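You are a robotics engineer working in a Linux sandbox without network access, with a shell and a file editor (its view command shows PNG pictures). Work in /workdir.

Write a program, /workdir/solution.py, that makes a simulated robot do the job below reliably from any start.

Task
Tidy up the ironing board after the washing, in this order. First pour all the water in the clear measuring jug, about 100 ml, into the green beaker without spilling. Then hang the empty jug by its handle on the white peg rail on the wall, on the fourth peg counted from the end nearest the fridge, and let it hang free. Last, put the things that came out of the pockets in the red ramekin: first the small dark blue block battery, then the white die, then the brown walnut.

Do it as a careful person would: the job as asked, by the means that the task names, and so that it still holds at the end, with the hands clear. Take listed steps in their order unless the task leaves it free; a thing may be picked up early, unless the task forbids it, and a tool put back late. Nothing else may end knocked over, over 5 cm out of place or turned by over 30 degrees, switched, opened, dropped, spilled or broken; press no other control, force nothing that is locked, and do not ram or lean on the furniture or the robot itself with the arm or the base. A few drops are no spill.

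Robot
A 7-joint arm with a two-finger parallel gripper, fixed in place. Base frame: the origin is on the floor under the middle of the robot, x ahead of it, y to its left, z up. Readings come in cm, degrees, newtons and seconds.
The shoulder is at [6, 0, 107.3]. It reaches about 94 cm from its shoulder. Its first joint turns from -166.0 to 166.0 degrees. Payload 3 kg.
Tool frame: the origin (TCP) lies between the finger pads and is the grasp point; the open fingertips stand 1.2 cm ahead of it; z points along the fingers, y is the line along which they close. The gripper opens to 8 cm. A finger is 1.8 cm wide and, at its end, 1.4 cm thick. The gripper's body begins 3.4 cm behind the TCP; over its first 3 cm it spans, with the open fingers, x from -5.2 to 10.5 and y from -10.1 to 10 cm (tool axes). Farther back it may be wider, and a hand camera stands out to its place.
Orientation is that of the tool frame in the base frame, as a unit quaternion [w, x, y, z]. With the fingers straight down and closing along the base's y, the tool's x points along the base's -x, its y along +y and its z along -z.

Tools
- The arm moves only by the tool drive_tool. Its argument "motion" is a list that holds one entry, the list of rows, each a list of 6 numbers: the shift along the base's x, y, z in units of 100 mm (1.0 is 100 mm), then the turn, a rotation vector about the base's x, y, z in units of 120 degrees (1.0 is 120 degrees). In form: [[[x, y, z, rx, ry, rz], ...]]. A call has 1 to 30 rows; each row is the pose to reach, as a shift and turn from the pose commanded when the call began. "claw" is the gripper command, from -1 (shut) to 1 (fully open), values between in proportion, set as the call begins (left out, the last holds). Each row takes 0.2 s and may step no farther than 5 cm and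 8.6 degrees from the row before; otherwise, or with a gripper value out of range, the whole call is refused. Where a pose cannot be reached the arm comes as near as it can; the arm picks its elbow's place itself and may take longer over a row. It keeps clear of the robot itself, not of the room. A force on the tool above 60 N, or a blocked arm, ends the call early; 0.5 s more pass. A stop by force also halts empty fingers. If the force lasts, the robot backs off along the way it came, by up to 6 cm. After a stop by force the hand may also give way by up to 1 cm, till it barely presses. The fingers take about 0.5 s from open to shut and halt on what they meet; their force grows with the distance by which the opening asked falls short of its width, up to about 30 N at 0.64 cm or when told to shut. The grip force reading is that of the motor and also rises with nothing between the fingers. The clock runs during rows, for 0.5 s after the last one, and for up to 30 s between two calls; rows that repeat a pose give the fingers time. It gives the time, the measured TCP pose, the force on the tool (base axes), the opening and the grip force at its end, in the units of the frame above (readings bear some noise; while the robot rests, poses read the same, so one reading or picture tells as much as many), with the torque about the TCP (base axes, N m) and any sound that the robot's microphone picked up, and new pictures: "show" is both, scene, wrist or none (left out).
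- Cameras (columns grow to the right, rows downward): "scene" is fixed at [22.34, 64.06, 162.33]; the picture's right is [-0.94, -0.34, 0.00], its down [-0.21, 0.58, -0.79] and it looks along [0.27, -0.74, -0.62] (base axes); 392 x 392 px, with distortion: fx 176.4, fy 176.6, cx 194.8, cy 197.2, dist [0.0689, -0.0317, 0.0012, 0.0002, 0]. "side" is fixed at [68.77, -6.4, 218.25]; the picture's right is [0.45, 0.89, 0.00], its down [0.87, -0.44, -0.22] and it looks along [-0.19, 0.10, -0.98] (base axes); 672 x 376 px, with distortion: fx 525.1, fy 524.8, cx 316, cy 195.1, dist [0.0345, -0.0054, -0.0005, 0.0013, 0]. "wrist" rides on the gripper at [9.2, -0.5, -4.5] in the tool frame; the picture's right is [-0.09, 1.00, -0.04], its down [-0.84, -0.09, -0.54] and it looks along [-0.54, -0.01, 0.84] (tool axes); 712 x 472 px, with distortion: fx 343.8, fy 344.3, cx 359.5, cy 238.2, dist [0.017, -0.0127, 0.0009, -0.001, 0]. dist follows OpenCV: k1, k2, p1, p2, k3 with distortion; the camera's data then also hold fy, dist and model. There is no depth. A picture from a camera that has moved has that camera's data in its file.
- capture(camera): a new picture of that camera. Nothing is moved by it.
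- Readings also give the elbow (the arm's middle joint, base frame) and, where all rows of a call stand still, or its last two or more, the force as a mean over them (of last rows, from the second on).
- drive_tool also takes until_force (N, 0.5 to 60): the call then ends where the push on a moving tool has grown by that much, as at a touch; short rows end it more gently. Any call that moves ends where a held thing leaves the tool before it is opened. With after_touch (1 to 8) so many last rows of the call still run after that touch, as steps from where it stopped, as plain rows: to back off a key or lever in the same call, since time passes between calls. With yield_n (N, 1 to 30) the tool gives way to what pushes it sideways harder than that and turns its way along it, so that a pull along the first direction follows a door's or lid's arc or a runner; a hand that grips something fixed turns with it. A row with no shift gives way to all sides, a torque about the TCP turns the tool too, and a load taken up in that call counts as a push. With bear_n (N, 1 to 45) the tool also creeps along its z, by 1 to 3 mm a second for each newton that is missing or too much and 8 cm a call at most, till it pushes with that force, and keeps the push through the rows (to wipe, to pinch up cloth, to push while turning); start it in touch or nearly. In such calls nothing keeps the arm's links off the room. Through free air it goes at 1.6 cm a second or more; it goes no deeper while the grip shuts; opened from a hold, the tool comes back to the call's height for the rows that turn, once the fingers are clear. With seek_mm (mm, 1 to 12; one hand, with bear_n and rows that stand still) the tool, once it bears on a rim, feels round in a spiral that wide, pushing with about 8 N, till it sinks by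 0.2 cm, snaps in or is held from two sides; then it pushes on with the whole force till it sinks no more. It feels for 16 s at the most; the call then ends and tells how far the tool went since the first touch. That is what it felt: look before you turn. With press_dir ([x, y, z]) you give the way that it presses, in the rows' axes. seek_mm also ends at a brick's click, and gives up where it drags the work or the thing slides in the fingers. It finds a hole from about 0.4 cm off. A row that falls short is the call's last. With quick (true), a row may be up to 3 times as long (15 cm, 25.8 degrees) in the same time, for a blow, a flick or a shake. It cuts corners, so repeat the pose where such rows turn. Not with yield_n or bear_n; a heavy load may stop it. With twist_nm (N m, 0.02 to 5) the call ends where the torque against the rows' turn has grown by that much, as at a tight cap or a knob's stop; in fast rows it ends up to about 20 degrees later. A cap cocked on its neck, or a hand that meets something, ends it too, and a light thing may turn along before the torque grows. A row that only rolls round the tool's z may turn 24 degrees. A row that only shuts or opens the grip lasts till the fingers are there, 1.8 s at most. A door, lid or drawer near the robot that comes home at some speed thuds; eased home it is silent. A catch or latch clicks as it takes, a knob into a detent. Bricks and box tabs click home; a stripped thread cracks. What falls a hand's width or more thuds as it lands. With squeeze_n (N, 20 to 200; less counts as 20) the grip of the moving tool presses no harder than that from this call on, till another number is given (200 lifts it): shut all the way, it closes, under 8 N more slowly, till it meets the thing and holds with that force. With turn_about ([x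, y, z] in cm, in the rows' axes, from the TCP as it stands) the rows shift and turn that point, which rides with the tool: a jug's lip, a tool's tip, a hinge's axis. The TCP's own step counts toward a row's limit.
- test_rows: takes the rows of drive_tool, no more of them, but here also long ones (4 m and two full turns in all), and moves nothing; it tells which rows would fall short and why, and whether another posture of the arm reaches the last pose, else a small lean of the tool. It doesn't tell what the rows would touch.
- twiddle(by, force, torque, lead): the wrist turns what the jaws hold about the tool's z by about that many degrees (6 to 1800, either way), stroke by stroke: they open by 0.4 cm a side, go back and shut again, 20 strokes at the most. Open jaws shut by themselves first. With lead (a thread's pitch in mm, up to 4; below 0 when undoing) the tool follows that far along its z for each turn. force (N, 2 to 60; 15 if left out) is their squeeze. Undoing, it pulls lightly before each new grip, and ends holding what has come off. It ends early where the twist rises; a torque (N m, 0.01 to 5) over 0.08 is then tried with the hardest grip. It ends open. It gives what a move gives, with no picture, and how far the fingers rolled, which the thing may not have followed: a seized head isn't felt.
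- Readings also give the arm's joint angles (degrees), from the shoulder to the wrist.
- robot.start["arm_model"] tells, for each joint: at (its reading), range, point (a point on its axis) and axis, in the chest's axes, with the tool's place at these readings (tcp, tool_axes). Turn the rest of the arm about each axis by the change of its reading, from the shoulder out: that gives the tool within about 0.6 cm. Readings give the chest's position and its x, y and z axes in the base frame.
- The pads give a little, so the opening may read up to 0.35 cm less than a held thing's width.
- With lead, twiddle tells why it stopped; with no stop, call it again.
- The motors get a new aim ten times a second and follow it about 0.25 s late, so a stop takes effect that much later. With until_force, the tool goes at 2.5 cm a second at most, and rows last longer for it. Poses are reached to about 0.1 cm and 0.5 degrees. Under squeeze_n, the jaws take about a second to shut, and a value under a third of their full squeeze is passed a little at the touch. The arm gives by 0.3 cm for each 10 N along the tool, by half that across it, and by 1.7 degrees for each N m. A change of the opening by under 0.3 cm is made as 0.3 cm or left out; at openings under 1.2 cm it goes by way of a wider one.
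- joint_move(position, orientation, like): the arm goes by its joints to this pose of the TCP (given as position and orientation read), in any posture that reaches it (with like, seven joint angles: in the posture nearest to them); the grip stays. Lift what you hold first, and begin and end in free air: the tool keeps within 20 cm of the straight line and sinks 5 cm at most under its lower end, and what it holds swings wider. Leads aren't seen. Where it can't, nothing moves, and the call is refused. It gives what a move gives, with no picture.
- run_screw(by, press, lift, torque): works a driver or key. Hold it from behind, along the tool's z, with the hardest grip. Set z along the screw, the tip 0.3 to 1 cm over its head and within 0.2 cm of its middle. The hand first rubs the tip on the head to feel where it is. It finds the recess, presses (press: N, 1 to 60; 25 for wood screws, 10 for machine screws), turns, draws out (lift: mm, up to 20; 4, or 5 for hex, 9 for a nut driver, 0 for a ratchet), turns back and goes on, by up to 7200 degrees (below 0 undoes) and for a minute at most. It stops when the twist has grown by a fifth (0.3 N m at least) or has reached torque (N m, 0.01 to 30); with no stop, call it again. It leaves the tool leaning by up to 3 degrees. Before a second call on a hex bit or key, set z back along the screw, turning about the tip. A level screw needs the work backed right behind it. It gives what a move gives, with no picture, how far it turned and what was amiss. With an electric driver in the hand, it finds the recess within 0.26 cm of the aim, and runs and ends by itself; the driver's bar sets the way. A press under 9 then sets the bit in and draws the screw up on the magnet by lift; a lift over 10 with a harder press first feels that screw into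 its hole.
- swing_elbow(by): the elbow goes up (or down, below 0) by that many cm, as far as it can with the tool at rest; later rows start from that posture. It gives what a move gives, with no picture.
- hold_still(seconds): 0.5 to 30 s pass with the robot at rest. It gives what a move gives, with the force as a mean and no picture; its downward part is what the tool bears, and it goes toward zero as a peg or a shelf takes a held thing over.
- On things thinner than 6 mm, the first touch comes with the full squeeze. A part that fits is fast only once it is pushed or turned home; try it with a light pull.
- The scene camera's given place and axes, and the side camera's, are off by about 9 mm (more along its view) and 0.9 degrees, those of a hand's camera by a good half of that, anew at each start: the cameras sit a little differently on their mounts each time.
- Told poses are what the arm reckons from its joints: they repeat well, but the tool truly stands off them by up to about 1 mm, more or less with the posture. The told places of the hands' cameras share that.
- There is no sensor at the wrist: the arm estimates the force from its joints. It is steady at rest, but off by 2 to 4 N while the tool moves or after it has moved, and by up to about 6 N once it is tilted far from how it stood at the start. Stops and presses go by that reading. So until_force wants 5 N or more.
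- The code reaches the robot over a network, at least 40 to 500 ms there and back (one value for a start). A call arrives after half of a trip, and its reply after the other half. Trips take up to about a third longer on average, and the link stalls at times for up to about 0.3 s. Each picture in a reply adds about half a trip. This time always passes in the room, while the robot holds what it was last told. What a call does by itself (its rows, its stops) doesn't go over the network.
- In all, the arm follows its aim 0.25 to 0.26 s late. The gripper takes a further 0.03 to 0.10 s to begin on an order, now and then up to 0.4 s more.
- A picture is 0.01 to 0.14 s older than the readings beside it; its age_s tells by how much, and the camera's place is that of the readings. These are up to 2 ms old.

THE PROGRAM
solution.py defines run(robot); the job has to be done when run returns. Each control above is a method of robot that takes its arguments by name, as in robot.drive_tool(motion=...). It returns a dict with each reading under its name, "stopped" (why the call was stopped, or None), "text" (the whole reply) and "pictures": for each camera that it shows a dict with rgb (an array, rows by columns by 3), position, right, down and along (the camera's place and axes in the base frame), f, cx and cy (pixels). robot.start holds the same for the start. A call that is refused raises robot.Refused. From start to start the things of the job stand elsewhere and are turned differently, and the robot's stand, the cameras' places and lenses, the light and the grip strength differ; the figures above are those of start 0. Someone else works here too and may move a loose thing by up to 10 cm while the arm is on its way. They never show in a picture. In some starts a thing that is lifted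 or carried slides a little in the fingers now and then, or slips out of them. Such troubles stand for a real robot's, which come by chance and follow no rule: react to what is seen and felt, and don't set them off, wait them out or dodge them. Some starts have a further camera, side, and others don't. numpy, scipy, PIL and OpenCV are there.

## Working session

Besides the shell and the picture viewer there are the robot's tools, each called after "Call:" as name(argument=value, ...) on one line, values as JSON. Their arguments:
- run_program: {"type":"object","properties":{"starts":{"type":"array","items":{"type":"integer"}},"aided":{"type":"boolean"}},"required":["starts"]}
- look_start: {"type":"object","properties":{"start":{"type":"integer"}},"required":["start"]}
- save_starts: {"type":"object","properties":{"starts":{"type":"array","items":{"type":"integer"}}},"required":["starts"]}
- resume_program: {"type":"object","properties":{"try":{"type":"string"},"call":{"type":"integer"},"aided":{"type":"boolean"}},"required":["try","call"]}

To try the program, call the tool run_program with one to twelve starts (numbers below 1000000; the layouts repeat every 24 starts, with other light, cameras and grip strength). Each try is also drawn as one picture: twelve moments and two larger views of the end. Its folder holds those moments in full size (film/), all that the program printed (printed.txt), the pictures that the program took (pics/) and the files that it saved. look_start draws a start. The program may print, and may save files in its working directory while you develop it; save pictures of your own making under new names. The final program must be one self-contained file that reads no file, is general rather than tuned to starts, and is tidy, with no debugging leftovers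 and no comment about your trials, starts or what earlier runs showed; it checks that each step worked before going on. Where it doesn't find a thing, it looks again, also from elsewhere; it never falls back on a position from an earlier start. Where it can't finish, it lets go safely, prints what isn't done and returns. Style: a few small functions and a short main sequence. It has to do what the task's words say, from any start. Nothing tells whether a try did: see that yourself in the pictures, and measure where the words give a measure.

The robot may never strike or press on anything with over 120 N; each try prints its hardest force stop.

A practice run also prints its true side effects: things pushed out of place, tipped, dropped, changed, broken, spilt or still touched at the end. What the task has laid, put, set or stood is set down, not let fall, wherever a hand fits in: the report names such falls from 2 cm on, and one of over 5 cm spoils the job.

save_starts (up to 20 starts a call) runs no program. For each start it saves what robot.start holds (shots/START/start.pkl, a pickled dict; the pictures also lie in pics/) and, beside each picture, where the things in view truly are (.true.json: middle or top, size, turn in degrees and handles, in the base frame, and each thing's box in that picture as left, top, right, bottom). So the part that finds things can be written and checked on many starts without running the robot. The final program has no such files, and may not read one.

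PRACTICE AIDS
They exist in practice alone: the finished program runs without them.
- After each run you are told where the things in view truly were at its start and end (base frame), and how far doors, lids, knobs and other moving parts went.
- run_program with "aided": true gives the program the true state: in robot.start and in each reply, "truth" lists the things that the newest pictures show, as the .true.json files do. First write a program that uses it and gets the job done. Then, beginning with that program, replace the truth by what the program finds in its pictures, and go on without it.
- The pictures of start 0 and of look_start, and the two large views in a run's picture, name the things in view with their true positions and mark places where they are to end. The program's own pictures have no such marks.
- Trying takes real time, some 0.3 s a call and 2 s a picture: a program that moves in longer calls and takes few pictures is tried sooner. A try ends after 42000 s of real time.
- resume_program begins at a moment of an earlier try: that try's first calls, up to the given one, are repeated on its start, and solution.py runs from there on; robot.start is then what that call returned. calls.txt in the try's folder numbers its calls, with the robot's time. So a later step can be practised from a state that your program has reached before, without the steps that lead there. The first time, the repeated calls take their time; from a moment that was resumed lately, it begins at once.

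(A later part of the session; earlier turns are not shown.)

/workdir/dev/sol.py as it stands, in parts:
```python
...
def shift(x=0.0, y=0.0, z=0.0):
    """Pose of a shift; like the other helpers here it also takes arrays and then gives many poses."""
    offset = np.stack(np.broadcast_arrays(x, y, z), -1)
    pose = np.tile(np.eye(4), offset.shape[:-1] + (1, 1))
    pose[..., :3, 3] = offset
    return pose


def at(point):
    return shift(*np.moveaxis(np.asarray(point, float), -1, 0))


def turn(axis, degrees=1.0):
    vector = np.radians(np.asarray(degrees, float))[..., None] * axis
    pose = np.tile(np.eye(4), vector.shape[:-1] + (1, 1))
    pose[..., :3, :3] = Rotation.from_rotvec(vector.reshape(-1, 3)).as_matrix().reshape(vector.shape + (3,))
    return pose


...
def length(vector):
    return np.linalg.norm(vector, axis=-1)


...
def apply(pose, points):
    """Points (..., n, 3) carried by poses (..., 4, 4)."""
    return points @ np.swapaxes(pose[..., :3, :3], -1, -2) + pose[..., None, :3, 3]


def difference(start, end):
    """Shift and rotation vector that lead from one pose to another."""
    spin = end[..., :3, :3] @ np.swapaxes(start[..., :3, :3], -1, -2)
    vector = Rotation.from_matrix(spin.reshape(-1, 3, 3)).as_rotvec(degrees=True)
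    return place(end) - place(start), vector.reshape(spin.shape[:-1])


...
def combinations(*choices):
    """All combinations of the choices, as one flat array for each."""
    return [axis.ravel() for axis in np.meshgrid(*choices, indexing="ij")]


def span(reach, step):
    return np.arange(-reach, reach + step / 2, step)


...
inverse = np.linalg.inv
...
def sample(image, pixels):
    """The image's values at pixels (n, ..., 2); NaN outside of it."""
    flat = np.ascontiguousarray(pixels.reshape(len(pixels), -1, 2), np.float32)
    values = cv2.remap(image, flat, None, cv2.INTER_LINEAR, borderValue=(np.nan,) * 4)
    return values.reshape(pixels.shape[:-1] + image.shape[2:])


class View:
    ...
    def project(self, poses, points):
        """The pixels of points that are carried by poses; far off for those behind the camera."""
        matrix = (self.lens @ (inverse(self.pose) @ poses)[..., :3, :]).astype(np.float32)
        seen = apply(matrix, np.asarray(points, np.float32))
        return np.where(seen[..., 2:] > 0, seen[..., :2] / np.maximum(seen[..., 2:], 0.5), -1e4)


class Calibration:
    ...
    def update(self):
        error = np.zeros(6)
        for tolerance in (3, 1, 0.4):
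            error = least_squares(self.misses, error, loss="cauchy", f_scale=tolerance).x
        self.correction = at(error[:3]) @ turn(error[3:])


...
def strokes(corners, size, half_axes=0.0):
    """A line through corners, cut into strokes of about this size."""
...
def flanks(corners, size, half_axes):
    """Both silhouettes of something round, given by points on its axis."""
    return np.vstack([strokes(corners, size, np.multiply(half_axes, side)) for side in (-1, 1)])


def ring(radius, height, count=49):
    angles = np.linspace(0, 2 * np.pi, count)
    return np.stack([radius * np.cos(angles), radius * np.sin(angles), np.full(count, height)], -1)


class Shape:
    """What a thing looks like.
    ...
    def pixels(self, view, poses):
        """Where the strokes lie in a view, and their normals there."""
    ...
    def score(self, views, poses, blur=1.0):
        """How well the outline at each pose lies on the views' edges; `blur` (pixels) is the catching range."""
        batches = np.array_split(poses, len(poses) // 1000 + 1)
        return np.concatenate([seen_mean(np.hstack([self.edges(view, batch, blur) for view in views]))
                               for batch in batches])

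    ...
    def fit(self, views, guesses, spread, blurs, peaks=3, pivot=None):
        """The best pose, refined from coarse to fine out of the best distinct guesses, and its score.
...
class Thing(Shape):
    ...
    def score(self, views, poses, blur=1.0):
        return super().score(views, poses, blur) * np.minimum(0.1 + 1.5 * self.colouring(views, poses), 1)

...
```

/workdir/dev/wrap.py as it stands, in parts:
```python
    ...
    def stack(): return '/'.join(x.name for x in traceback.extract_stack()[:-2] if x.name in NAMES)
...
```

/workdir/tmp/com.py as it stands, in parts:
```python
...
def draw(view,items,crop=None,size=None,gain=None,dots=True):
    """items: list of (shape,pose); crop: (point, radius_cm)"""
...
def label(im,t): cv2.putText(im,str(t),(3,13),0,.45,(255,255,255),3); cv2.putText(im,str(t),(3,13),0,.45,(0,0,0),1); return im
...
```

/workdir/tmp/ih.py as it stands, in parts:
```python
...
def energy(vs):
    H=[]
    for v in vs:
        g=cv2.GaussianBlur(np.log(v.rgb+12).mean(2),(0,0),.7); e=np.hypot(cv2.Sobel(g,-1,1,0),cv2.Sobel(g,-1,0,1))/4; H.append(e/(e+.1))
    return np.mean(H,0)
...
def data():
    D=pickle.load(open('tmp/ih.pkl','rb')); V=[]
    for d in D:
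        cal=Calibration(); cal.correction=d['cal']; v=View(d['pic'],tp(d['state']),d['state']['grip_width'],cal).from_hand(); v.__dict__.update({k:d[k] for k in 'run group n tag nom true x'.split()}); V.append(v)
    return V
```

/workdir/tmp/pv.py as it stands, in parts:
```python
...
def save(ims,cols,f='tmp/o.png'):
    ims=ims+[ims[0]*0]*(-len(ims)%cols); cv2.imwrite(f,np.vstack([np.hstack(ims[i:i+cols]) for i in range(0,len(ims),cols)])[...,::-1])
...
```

View /workdir/tmp/o.png

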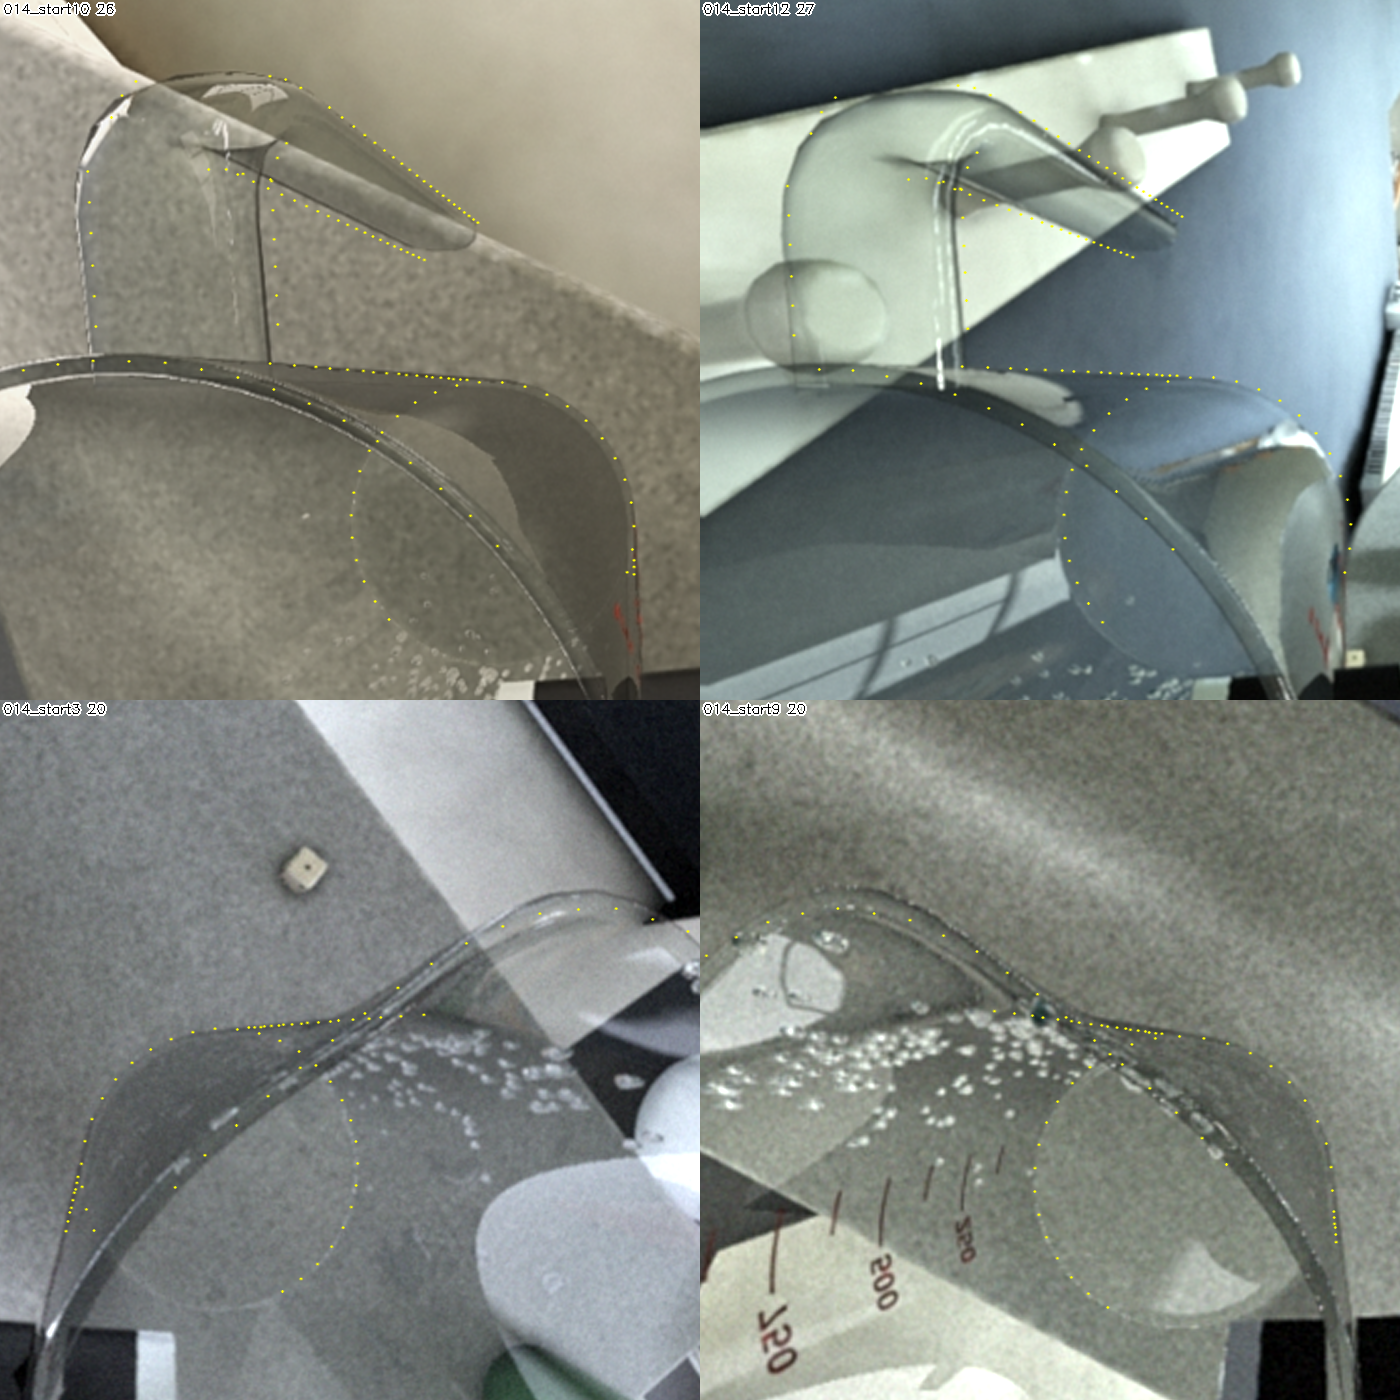

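```bash
cd /workdir; cat > tmp/t31.py <<'E'
from ih import *
V=[v for v in data()]; V=[v for i,v in enumerate(V) if not (v.run in('011_start2',) and v.group>1) and v.n<30][::2]
P0=dict(R=5.87,H=14.38,t=.12,s=1.25,w=22,dz=0.,r1=5.15,r2=5.85,rb=5.0,zb=.15,hz0=13.2,hz1=13.2,hx1=8.2,hx2=9.5,hz2=11.9,hx3=9.25,hz3=3.,ax=.6,ay=1.1,az=.6,ay3=1.0,ax3=.55)
S0=dict(R=.03,H=.05,t=.02,s=.05,w=1,dz=.05,r1=.05,r2=.05,rb=.05,zb=.1,hz0=.05,hz1=.05,hx1=.1,hx2=.05,hz2=.1,hx3=.05,hz3=.2,ax=.04,ay=.04,az=.04,ay3=.05,ax3=.04)
def shape(R,H,t,s,w,dz,r1,r2,rb,zb,hz0,hz1,hx1,hx2,hz2,hx3,hz3,ax,ay,az,ay3,ax3):
    b=np.exp(-(np.linspace(-180,180,97)/w)**2); rim=ring(R+s*b,H,97); rim[:,2]+=dz*b
    a=np.linspace(0,np.pi/2,5); h=[(6.2,0,hz0),*np.c_[hx1+(hx2-hx1)*np.sin(a),0*a,hz2+(hz1-hz2)*np.cos(a)],(hx3,0,hz3)]
    L=length(np.diff(h,axis=0)).sum()
    return Shape([flanks(rim,length(np.diff(rim,axis=0)).sum()/48,t),flanks([(0,0,.5),(0,0,11.5)],1.5,[[r1],[r2]]),strokes(ring(rb,zb),2*np.pi*rb/20),flanks(h,L/16,[(ax,ay,az)]*6+[(ax3,ay3,az)])],.06,1.)
if __name__=='__main__':
  P=dict(P0); poses=[v.true for v in V]
  def total(P,b): s=shape(**P); return np.mean([s.score([v],p[None],b)[0] for v,p in zip(V,poses)])
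  for it,b in enumerate((2,1.5,1,1,1)):
    s=shape(**P)
    poses=[s.fit([v],v.true,(.08,.05,.08,.5,.4,.5,0),(2,2,b),1,pivot=shift())[0] for v in V]
    d=np.array([np.r_[difference(v.true,p)] for v,p in zip(V,poses)]); 
    for g in (0,1): m=np.array([v.group==g for v in V]); print(g,'mean',d[m].mean(0),'std',d[m].std(0))
    for rep in range(2):
      for k in P:
        xs=np.arange(-2,3)*S0[k]; ys=[total({**P,k:P[k]+x},b) for x in xs]; P[k]+=xs[np.argmax(ys)]
    print(it,round(total(P,1),4),{k:round(float(x),2) for k,x in P.items()},flush=True)
  pickle.dump((P,poses),open('tmp/jugfit.pkl','wb'))
  ims=[]
  for g in (1,0):
    for v,p in [(v,p) for v,p in zip(V,poses) if v.group==g and v.run in('014_start10','014_start12')][1:5:2]:
        c=apply(v.true,np.array([(6 if v.group else -5,0,9.)]))[0]; ims.append(label(draw(v,[(shape(**P),p)],crop=(c,7),size=700),f'{v.run} {v.n}'))
  save(ims,2)
E
time python3 tmp/t31.py
```

```text
0 mean [-0.01  0.1   0.1  -0.48  0.28 -0.15] std [0.12 0.2  0.15 1.18 0.58 0.89]
1 mean [ 0.06 -0.05  0.07  0.4   0.36  0.12] std [0.07 0.18 0.09 1.16 0.33 0.5 ]
0 0.4648 {'R': 5.87, 'H': 14.38, 't': 0.12, 's': 1.25, 'w': 22.0, 'dz': 0.0, 'r1': 5.15, 'r2': 5.85, 'rb': 5.0, 'zb': 0.15, 'hz0': 13.25, 'hz1': 13.25, 'hx1': 8.1, 'hx2': 9.5, 'hz2': 11.5, 'hx3': 9.25, 'hz3': 3.0, 'ax': 0.6, 'ay': 1.1, 'az': 0.56, 'ay3': 1.0, 'ax3': 0.59}
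0 mean [-0.01  0.1   0.08 -0.55  0.27 -0.06] std [0.12 0.18 0.17 1.09 0.59 0.89]
1 mean [ 0.08 -0.06  0.04  0.49  0.38  0.11] std [0.06 0.18 0.07 1.08 0.32 0.52]
1 0.4793 {'R': 5.87, 'H': 14.38, 't': 0.12, 's': 1.25, 'w': 21.0, 'dz': 0.0, 'r1': 5.15, 'r2': 5.85, 'rb': 5.0, 'zb': 0.15, 'hz0': 13.25, 'hz1': 13.3, 'hx1': 8.1, 'hx2': 9.5, 'hz2': 11.5, 'hx3': 9.25, 'hz3': 3.2, 'ax': 0.52, 'ay': 1.14, 'az': 0.52, 'ay3': 1.0, 'ax3': 0.63}
0 mean [-0.03  0.07  0.09 -0.41  0.12 -0.09] std [0.14 0.17 0.13 0.85 0.58 0.68]
1 mean [ 0.08 -0.05  0.01  0.41  0.32  0.27] std [0.06 0.17 0.08 1.01 0.31 0.63]
2 0.4888 {'R': 5.87, 'H': 14.38, 't': 0.12, 's': 1.25, 'w': 21.0, 'dz': 0.0, 'r1': 5.15, 'r2': 5.85, 'rb': 5.0, 'zb': 0.15, 'hz0': 13.3, 'hz1': 13.3, 'hx1': 8.1, 'hx2': 9.55, 'hz2': 11.5, 'hx3': 9.2, 'hz3': 4.0, 'ax': 0.52, 'ay': 1.14, 'az': 0.52, 'ay3': 1.05, 'ax3': 0.63}
0 mean [-0.03  0.07  0.09 -0.41  0.12 -0.09] std [0.14 0.17 0.13 0.85 0.58 0.68]
1 mean [ 0.07 -0.05  0.03  0.4   0.33  0.23] std [0.06 0.17 0.08 1.   0.3  0.58]
3 0.4891 {'R': 5.87, 'H': 14.38, 't': 0.12, 's': 1.25, 'w': 21.0, 'dz': 0.0, 'r1': 5.15, 'r2': 5.85, 'rb': 5.0, 'zb': 0.15, 'hz0': 13.3, 'hz1': 13.3, 'hx1': 8.1, 'hx2': 9.55, 'hz2': 11.5, 'hx3': 9.25, 'hz3': 4.2, 'ax': 0.52, 'ay': 1.14, 'az': 0.52, 'ay3': 1.05, 'ax3': 0.63}
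0 mean [-0.03  0.07  0.09 -0.41  0.12 -0.09] std [0.14 0.17 0.13 0.85 0.58 0.68]
1 mean [ 0.07 -0.05  0.01  0.41  0.29  0.25] std [0.06 0.17 0.08 1.   0.3  0.61]
4 0.4902 {'R': 5.87, 'H': 14.38, 't': 0.12, 's': 1.25, 'w': 21.0, 'dz': 0.0, 'r1': 5.15, 'r2': 5.85, 'rb': 5.0, 'zb': 0.15, 'hz0': 13.3, 'hz1': 13.3, 'hx1': 8.1, 'hx2': 9.55, 'hz2': 11.5, 'hx3': 9.25, 'hz3': 4.2, 'ax': 0.52, 'ay': 1.14, 'az': 0.52, 'ay3': 1.05, 'ax3': 0.63}
real	0m50.268s
user	0m50.151s
sys	0m0.708s
```

View /workdir/tmp/o.png

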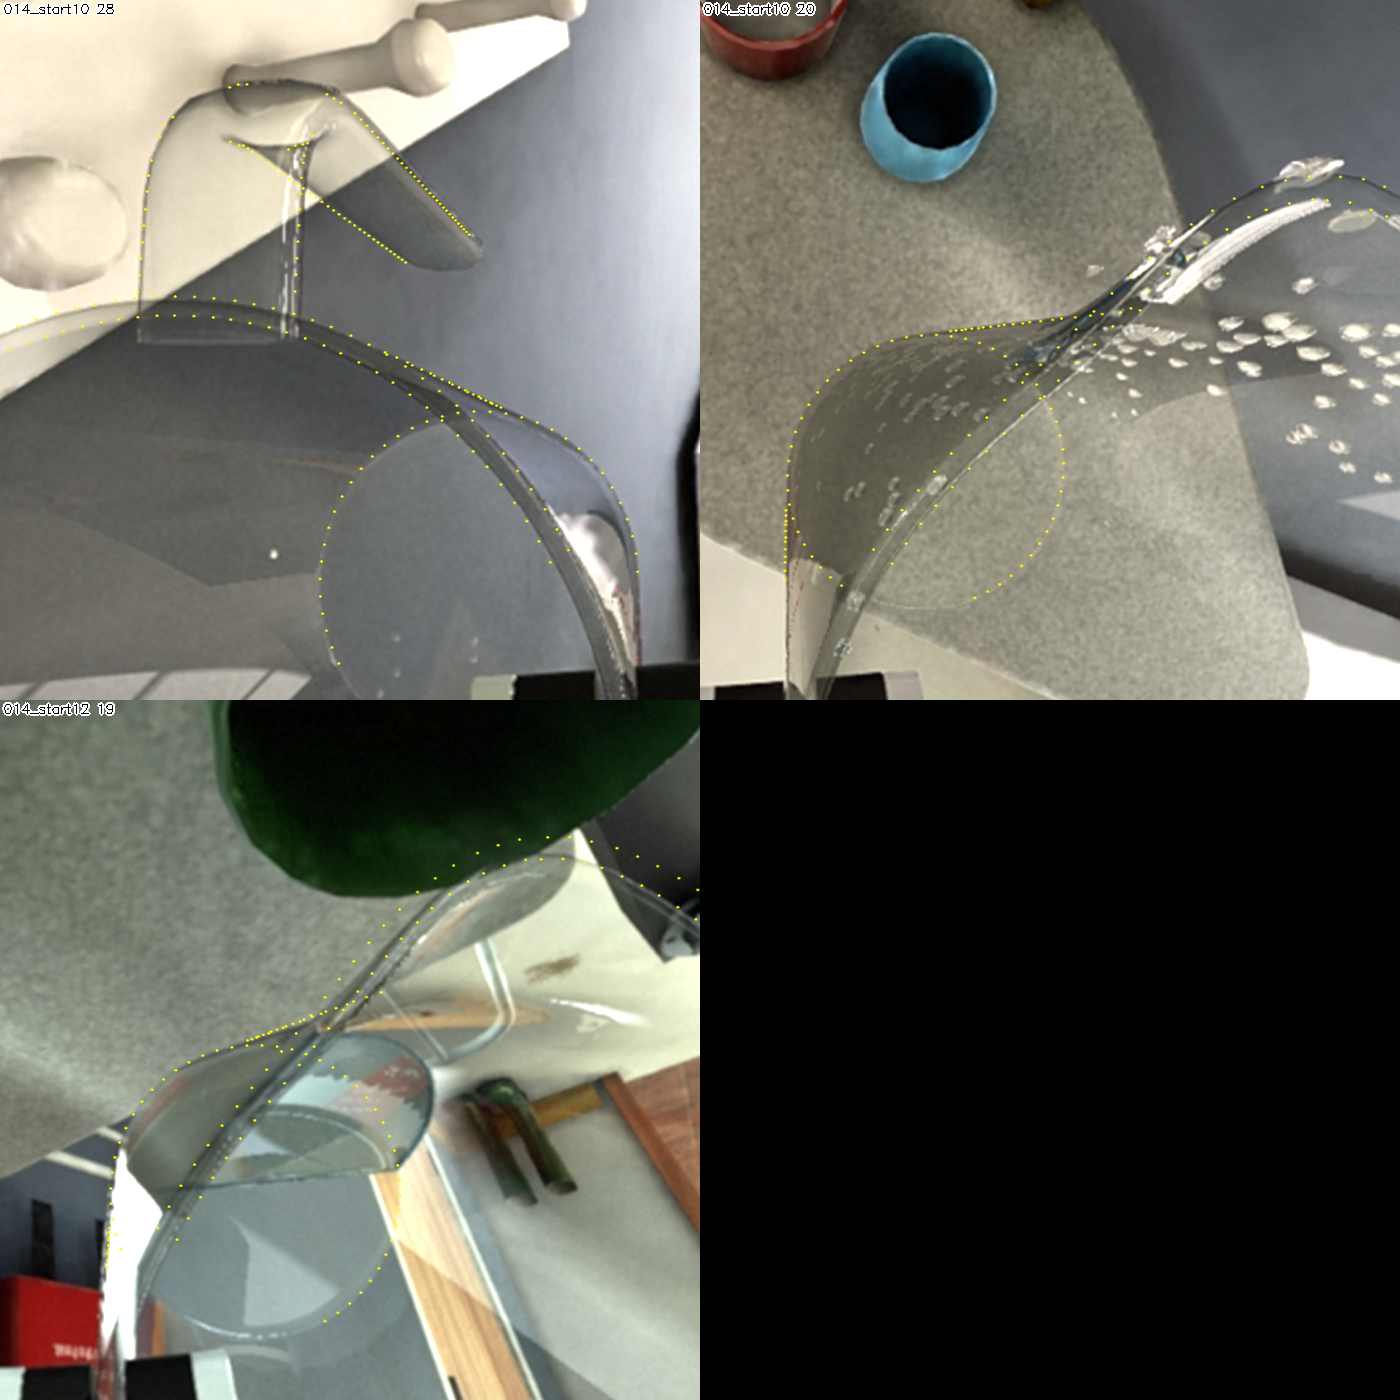

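```bash
cd /workdir; cat > tmp/t32.py <<'E'
from t31 import *
V=data()
P={'R': 5.87, 'H': 14.38, 't': 0.11, 's': 1.25, 'w': 21.0, 'dz': 0.0, 'r1': 5.15, 'r2': 5.85, 'rb': 5.0, 'zb': 0.15, 'hz0': 13.3, 'hz1': 13.3, 'hx1': 8.1, 'hx2': 9.55, 'hz2': 11.5, 'hx3': 9.25, 'hz3': 3.4, 'ax': 0.52, 'ay': 1.14, 'az': 0.52, 'ay3': 1.05, 'ax3': 0.6}
C=dict(c=.01,s=.7,m=1.0)
def grain(v,blur):
    key=('g',blur,*C.values())
    if key not in v.blurs:
        g=cv2.GaussianBlur(np.log(v.rgb+12).mean(2),(0,0),C['s']); gx,gy=cv2.Scharr(g,-1,1,0)/32,cv2.Scharr(g,-1,0,1)/32
        e=gx*gx+gy*gy; e=cv2.GaussianBlur(e,(0,0),C['m']) if C['m'] else e
        t=np.dstack([gx*gx-gy*gy,2*gx*gy])/(e+C['c']**2)[...,None]*v.free[...,None]
        v.blurs[key]=np.where(v.free[...,None],cv2.GaussianBlur(t,(0,0),blur),np.float32(np.nan))
    return v.blurs[key]
class Clear(Shape):
    def edges(s,view,poses,blur):
        px,n=s.pixels(view,poses); n=n[:,:,0]; t=sample(grain(view,blur),px).mean(2)
        return t[...,0]*(n[...,0]**2-n[...,1]**2)+2*t[...,1]*n[...,0]*n[...,1]
S=Clear([shape(**P).outline],0)
def key(v): return np.array([(7.5,0,10.5) if 'hang' in v.tag or v.nom[0,0]>0 else (-7.2,0,14.5),(0,0,0)])
def err(v,p): return apply(inverse(v.true)@p,key(v))-key(v)
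if __name__=='__main__':
  for c,s,m in ((.01,.7,1),(.005,.7,1),(.02,.7,1),(.005,1,0),(.005,.7,2.5),(.01,.7,0),(.002,1,1.5)):
    C.update(c=c,s=s,m=m); z=[];sc=[]; rnd=np.random.default_rng(1)
    for v in V[::2]:
        p,s0=S.fit([v],v.true,(.08,.05,.08,.5,.4,.5,0),(4,4,2,1),1,pivot=shift())
        x=rnd.normal(size=(300,6))*[.7,.1,.7,2,8,3]; Q=at(x[:,:3])@turn(x[:,3:])@p
        z.append([(S.score([v],p[None],b)[0]-(q:=S.score([v],Q,b)).mean())/q.std() for b in (8,4,2,1)]); sc.append([s0,*length(err(v,p))]); v.blurs.clear()
    print(c,s,m,'z min',np.min(z,0),'mean',np.mean(z,0),'score/err mean',np.mean(sc,0),'min',np.min(sc,0)[0].round(2),'max',np.max(sc,0)[1:],flush=True)
E
time python3 tmp/t32.py
```

```text
0.01 0.7 1 z min [1.67 2.39 3.05 3.56] mean [2.57 3.48 4.63 5.76] score/err mean [0.46 0.17 0.25] min 0.28 max [0.42 0.55]
0.005 0.7 1 z min [1.65 2.34 2.96 3.38] mean [2.54 3.44 4.56 5.66] score/err mean [0.47 0.18 0.25] min 0.29 max [0.41 0.53]
0.02 0.7 1 z min [1.72 2.49 3.04 3.57] mean [2.6  3.54 4.74 5.95] score/err mean [0.43 0.17 0.26] min 0.26 max [0.36 0.55]
0.005 1 0 z min [1.75 2.29 2.7  2.97] mean [2.5  3.38 4.28 4.92] score/err mean [0.43 0.17 0.26] min 0.29 max [0.44 0.59]
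0.005 0.7 2.5 z min [1.52 2.36 3.16 3.86] mean [2.6  3.62 5.14 6.82] score/err mean [0.68 0.17 0.24] min 0.36 max [0.46 0.54]
0.01 0.7 0 z min [1.73 2.44 3.04 3.38] mean [2.56 3.45 4.46 5.24] score/err mean [0.41 0.16 0.25] min 0.28 max [0.38 0.57]
0.002 1 1.5 z min [1.38 2.11 2.85 3.21] mean [2.51 3.43 4.62 5.85] score/err mean [0.54 0.18 0.26] min 0.33 max [0.41 0.58]
real	1m40.375s
user	1m42.109s
sys	0m1.479s
```

```bash
cd /workdir; cat > tmp/t33.py <<'E'
from t32 import *
cv2.setNumThreads(1)
mode=sys.argv[1]
C.update(c=.01,s=.7,m=2.5)
if 'old' in mode: S=shape(**P)
rnd=np.random.default_rng(2); E=[]; t0=time.time()
for v in V:
    side=np.sign(v.nom[1,3]); g=turn(X,2.7*side*np.sign(1))@v.nom
    if 'p' in mode: g=turn(Y,v.x[4]+rnd.uniform(-14,14))@g@turn(Z,rnd.uniform(-4,4))@shift(z=rnd.uniform(0,.5))
    spin,around,down=combinations(span(18,2),span(9,1.5),np.arange(-1.5,0.4,0.3))
    G=turn(Y,spin)@g@turn(Z,around)@shift(z=down)
    p,s=S.fit([v],G,(.12,.08,.12,.8,.6,.8,0),(3,3,1.5,1) if 'old' in mode else (5,4,2,1.2),4,pivot=shift())
    e=err(v,p); E.append([s,*length(e),*length(err(v,g))]); v.blurs.clear()
    if length(e[0])>.4 or length(e[1])>.7: print(v.run,v.n,v.tag[-9:],f'{s:.2f}',e.ravel(),side,v.x[3],flush=True)
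E=np.array(E); print(mode,'mean',E.mean(0),'max',E.max(0),'min',E.min(0),(time.time()-t0)/len(V))
E
export OMP_NUM_THREADS=1 OPENBLAS_NUM_THREADS=1; python3 tmp/t33.py n > tmp/a.txt & python3 tmp/t33.py p > tmp/b.txt; wait; cat tmp/a.txt tmp/b.txt
```

```text
011_start2 20 own/carry 0.62 [-0.07  0.39 -0.22 -0.05  0.15 -0.21] 1.0 3.273129280639161
011_start2 26 pour/take 0.63 [-0.    0.52  0.13 -0.15  0.01  0.06] 1.0 1.260640369057435
011_start2 28 /approach 0.51 [-0.1   0.38 -0.17 -0.11  0.15 -0.17] 1.0 2.163838915654754
011_start2 30 /set_down 0.59 [ 0.    0.41 -0.06 -0.05  0.29 -0.08] 1.0 2.97825181739366
011_start2 35 pour/take 0.64 [-0.04  0.49 -0.07 -0.01 -0.   -0.05] 1.0 1.2443136022833614
011_start2 44 pour/take 0.62 [-0.1   0.58 -0.12 -0.08 -0.05 -0.1 ] 1.0 1.4485643504622814
011_start5 17 pour/take 0.48 [-0.14 -0.93  0.01  0.61 -0.41  0.41] -1.0 -1.2053526121242422
011_start5 18 ach/carry 0.55 [ 0.11 -0.56 -0.06  0.01 -0.13 -0.1 ] -1.0 -2.38950555517818
011_start5 19 /approach 0.46 [ 0.21 -0.5  -0.02 -0.08 -0.15 -0.15] -1.0 -2.387836036766298
011_start5 20 own/carry 0.53 [-0.03 -0.56 -0.27  0.07  0.07 -0.2 ] -1.0 -1.6701813295242376
011_start5 21 /set_down 0.48 [ 0.04 -0.57 -0.26 -0.06 -0.07 -0.3 ] -1.0 -2.3664358708594255
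011_start8 17 pour/take 0.50 [-0.14  0.94  0.41  0.26  0.34  0.63] 1.0 0.9277104805185133
011_start8 19 /approach 0.49 [ 0.01  0.54 -0.37  0.2   0.29 -0.27] 1.0 2.570996951323856
011_start8 20 own/carry 0.39 [ 0.19  0.77 -0.35  0.22  0.11 -0.32] 1.0 2.002271574017071
011_start8 21 /set_down 0.44 [ 0.06  0.54 -0.25  0.17 -0.06 -0.18] 1.0 1.1778053411104679
011_start9 17 pour/take 0.51 [-0.07 -0.81 -0.58  0.08 -0.1  -0.48] -1.0 -0.47355124530119713
011_start9 19 /approach 0.46 [-0.06 -0.76 -0.91  1.27  0.25 -0.14] -1.0 -0.9507962304076384
011_start9 20 own/carry 0.43 [ 0.04 -0.29 -0.53 -0.03 -0.05 -0.56] -1.0 -1.2708687221140158
011_start9 21 /set_down 0.45 [ 0.1  -0.27 -0.32 -0.06  0.04 -0.4 ] -1.0 -0.33654168533979195
014_start3 17 pour/take 0.59 [ 0.05  0.42 -0.41  0.02 -0.04 -0.42] 1.0 1.704738015217049
014_start3 19 /approach 0.44 [ 0.01  0.61 -0.54 -0.04  0.09 -0.55] 1.0 2.436936914777587
014_start3 20 /set_down 0.55 [ 0.06  0.29 -0.33  0.05 -0.04 -0.33] 1.0 1.8090172472577746
014_start3 21 /set_down 0.52 [-0.    0.58 -0.46  0.01 -0.11 -0.44] 1.0 1.966495246561861
014_start4 19 /approach 0.49 [ 0.08  0.3  -0.37  1.    0.15  0.12] 1.0 3.5538447002542477
014_start4 21 /set_down 0.44 [ 0.02 -0.42  0.16  0.01 -0.03  0.15] 1.0 2.2253165941896955
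014_start9 17 pour/take 0.54 [ 0.04 -0.66 -0.26  0.02  0.06 -0.26] -1.0 0.7807101011268359
014_start9 18 /approach 0.49 [ 0.07 -0.23 -0.33  0.34 -0.23 -0.19] -1.0 -0.5962579883000318
014_start9 19 /approach 0.57 [-0.07 -0.59 -0.69  0.16 -0.12 -0.57] -1.0 -1.1087494393597304
014_start10 19 /approach 0.51 [-0.    0.81 -0.52  0.14  0.14 -0.43] 1.0 2.3589660601447147
014_start10 20 /set_down 0.61 [ 0.01  0.5   0.15 -0.04  0.14  0.13] 1.0 1.5989194767112884
014_start10 21 /set_down 0.55 [ 0.03  0.42 -0.05 -0.01  0.11 -0.07] 1.0 1.481983319601548
014_start11 17 pour/take 0.58 [ 0.04  0.41 -0.07 -0.2   0.06 -0.18] 1.0 1.8862732571108107
014_start11 19 /approach 0.37 [ 0.14  0.12 -0.27  1.77  0.49  0.67] 1.0 3.1169236031621588
014_start12 17 pour/take 0.54 [-0.01  0.41 -0.6  -0.01 -0.09 -0.59] 1.0 1.8687129550538237
014_start12 18 /approach 0.51 [ 0.05  0.49 -0.39  0.02  0.07 -0.39] 1.0 3.49429582789114
014_start12 19 /approach 0.51 [-0.12  0.55 -0.6  -0.02 -0.12 -0.54] 1.0 3.4414732462114865
014_start12 20 /set_down 0.45 [ 0.05  1.04 -0.8  -0.04 -0.06 -0.8 ] 1.0 2.322118064049812
014_start12 21 /set_down 0.51 [-0.03  0.49 -0.51 -0.07 -0.03 -0.52] 1.0 2.1003253703648084
n mean [0.64 0.37 0.31 0.56 0.65] max [0.92 1.31 1.96 2.59 3.04] min [0.37 0.02 0.04 0.03 0.06] 0.6700103437459027
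011_start2 17 pour/take 0.62 [-0.05  0.49 -0.33 -0.15 -0.04 -0.37] 1.0 1.4500199403281555
011_start2 26 pour/take 0.60 [ 0.01  0.39  0.1  -0.19  0.01  0.01] 1.0 1.260640369057435
011_start2 27 ach/carry 0.64 [-0.13  0.47 -0.09 -0.11  0.27 -0.08] 1.0 2.948156870290291
011_start2 30 /set_down 0.58 [ 0.    0.43 -0.08 -0.06  0.29 -0.1 ] 1.0 2.97825181739366
011_start2 44 pour/take 0.62 [-0.09  0.51 -0.06 -0.08 -0.04 -0.04] 1.0 1.4485643504622814
011_start5 17 pour/take 0.51 [-0.39  0.21  0.51  0.21 -0.37  0.84] -1.0 -1.2053526121242422
011_start5 19 /approach 0.46 [ 0.24 -0.75 -0.04 -0.08 -0.15 -0.18] -1.0 -2.387836036766298
011_start5 20 own/carry 0.55 [-0.   -0.41 -0.21  0.04  0.04 -0.18] -1.0 -1.6701813295242376
011_start5 21 /set_down 0.48 [ 0.03 -1.28 -0.41  0.09 -0.39 -0.35] -1.0 -2.3664358708594255
011_start8 17 pour/take 0.49 [-0.1   0.39  0.36  0.16  0.33  0.49] 1.0 0.9277104805185133
011_start8 19 /approach 0.48 [ 0.02  0.39 -0.33  0.17  0.3  -0.26] 1.0 2.570996951323856
011_start8 20 own/carry 0.40 [ 0.08  0.5  -0.23  0.29  0.07 -0.11] 1.0 2.002271574017071
011_start8 21 /set_down 0.44 [ 0.06  0.56 -0.27  0.18 -0.07 -0.2 ] 1.0 1.1778053411104679
011_start9 17 pour/take 0.53 [-0.05 -0.61 -0.4   0.08 -0.03 -0.33] -1.0 -0.47355124530119713
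011_start9 19 /approach 0.46 [-0.05 -0.79 -0.92  1.29  0.28 -0.13] -1.0 -0.9507962304076384
011_start9 21 /set_down 0.45 [ 0.08 -0.47 -0.49 -0.02  0.06 -0.53] -1.0 -0.33654168533979195
014_start3 17 pour/take 0.60 [ 0.06  0.33 -0.34  0.03 -0.07 -0.35] 1.0 1.704738015217049
014_start3 19 /approach 0.44 [ 0.01  0.6  -0.54 -0.04  0.1  -0.56] 1.0 2.436936914777587
014_start3 20 /set_down 0.54 [-0.01  0.6  -0.53  0.14 -0.08 -0.45] 1.0 1.8090172472577746
014_start3 21 /set_down 0.52 [-0.01  0.58 -0.46  0.02 -0.12 -0.43] 1.0 1.966495246561861
014_start4 19 /approach 0.49 [ 0.07  0.36 -0.4   1.02  0.16  0.12] 1.0 3.5538447002542477
014_start9 17 pour/take 0.54 [ 0.09 -0.43 -0.17 -0.05  0.02 -0.23] -1.0 0.7807101011268359
014_start9 18 /approach 0.48 [ 0.07 -0.27 -0.35  0.36 -0.23 -0.2 ] -1.0 -0.5962579883000318
014_start9 19 /approach 0.56 [-0.04 -0.38 -0.54  0.12 -0.12 -0.46] -1.0 -1.1087494393597304
014_start9 20 /set_down 0.47 [ 0.02 -0.78 -0.59 -0.09 -0.05 -0.62] -1.0 0.3852223836106567
014_start10 20 /set_down 0.60 [ 0.03  0.37  0.2  -0.06  0.15  0.16] 1.0 1.5989194767112884
014_start11 17 pour/take 0.58 [ 0.02  0.57 -0.1  -0.15  0.01 -0.18] 1.0 1.8862732571108107
014_start11 18 /approach 0.54 [ 0.    0.49 -0.06  0.16  0.02  0.03] 1.0 2.8294056294376766
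014_start12 17 pour/take 0.54 [-0.02  0.41 -0.61 -0.01 -0.07 -0.6 ] 1.0 1.8687129550538237
014_start12 18 /approach 0.51 [ 0.05  0.49 -0.39  0.01  0.06 -0.4 ] 1.0 3.49429582789114
014_start12 19 /approach 0.51 [-0.11  0.56 -0.6  -0.01 -0.11 -0.54] 1.0 3.4414732462114865
014_start12 20 /set_down 0.45 [ 0.05  1.01 -0.77 -0.05 -0.04 -0.78] 1.0 2.322118064049812
014_start12 21 /set_down 0.51 [-0.03  0.48 -0.5  -0.07 -0.03 -0.51] 1.0 2.1003253703648084
p mean [0.64 0.35 0.3  1.07 1.77] max [0.92 1.35 1.33 3.08 3.54] min [0.36 0.04 0.04 0.1  0.08] 0.6802996507397404
```

```bash
cd /workdir; cat > tmp/t34.py <<'E'
from t32 import *
cv2.setNumThreads(1)
C.update(c=.01,s=.7,m=2.5)
# back-project edge energy of pour views onto the rim plane with the true pose, mirrored to one side
xs,ys=np.meshgrid(np.arange(-8,1,.0125),np.arange(-4,7,.0125)); ims=[]
for runs in (('014_start12','014_start3'),('014_start10','014_start11'),('011_start9','014_start9')):
  acc=[]
  for r in runs:
    H=[]
    for v in V:
      if v.run==r and v.group==0:
        side=np.sign(v.nom[1,3]); px=v.project(v.true,np.stack([xs,-side*ys,0*xs+14.4],-1))
        H.append(np.nan_to_num(sample(energy([v]),px)))
    acc.append(np.mean(H,0))
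  im=np.ascontiguousarray((np.dstack([acc[0],acc[1],acc[1]])*450).clip(0,255).astype(np.uint8))
  b=np.exp(-(np.linspace(-180,180,97)/21)**2)
  for q in ring(5.87+1.25*b,0,97): cv2.circle(im,(int((q[0]+8)*80),int((q[1]+4)*80)),2,(255,255,0),-1)
  ims.append(cv2.resize(im,None,fx=.7,fy=.7))
save(ims,3)
E
python3 tmp/t34.py
```

```text
(no output)
```

View /workdir/tmp/o.png

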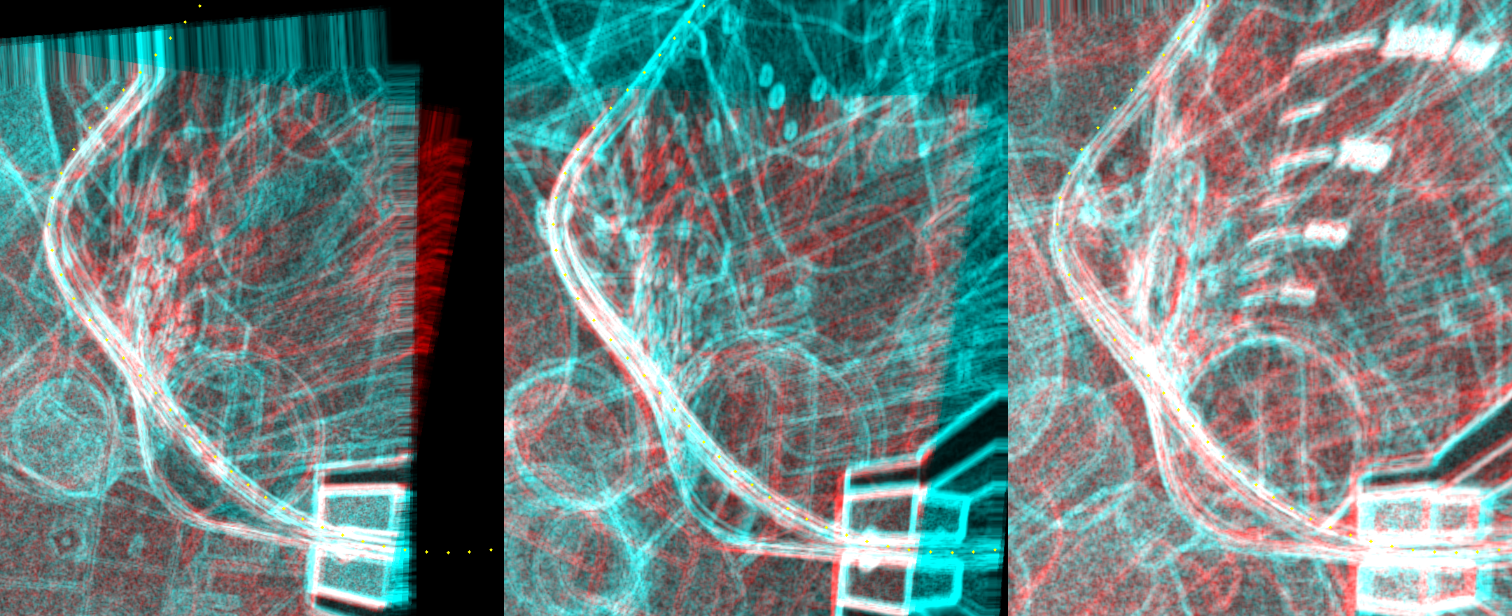

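```bash
cd /workdir; cat > tmp/t35.py <<'E'
from t32 import *
cv2.setNumThreads(1)
C.update(c=.01,s=.7,m=2.5)
V=[v for v in V if v.group==0 and 'approach' not in v.tag]
P['dz']=-.3; poses=[v.true for v in V]
def total(P,b): s=Clear([shape(**P).outline],0); return np.mean([s.score([v],p[None],b)[0] for v,p in zip(V,poses)])
for it,b in enumerate((4,2,1.2)):
    for rep in range(3):
      for k in 'dz s w'.split()+(['t','R','r1','r2','rb','zb'] if it else []):
        xs=np.arange(-2,3)*S0[k]/2; ys=[total({**P,k:P[k]+x},b) for x in xs]; P[k]+=xs[np.argmax(ys)]
    s=Clear([shape(**P).outline],0)
    poses=[s.fit([v],v.true,(.12,.08,.12,.8,.6,.8,0),(5,4,2,1.2),1,pivot=shift())[0] for v in V]
    d=np.array([(err(v,p)*[1,np.sign(v.nom[1,3]),1]).ravel() for v,p in zip(V,poses)]); print('mean',d.mean(0),'std',d.std(0))
    print(it,round(total(P,1.2),4),{k:round(float(x),2) for k,x in list(P.items())[:10]},flush=True)
E
python3 tmp/t35.py
```

```text
mean [ 0.01  0.03  0.02 -0.    0.09  0.01] std [0.07 0.12 0.16 0.14 0.18 0.17]
0 0.5403 {'R': 5.87, 'H': 14.38, 't': 0.11, 's': 1.17, 'w': 19.0, 'dz': -0.15, 'r1': 5.15, 'r2': 5.85, 'rb': 5.0, 'zb': 0.15}
mean [ 0.01  0.01  0.01 -0.01  0.07 -0.  ] std [0.07 0.12 0.16 0.14 0.17 0.17]
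1 0.5464 {'R': 5.87, 'H': 14.38, 't': 0.11, 's': 1.17, 'w': 18.5, 'dz': -0.13, 'r1': 5.12, 'r2': 5.88, 'rb': 5.0, 'zb': 0.25}
mean [ 0.01  0.01  0.   -0.01  0.07 -0.01] std [0.08 0.13 0.17 0.14 0.16 0.19]
2 0.5465 {'R': 5.87, 'H': 14.38, 't': 0.11, 's': 1.17, 'w': 18.5, 'dz': -0.13, 'r1': 5.12, 'r2': 5.88, 'rb': 5.0, 'zb': 0.3}
```

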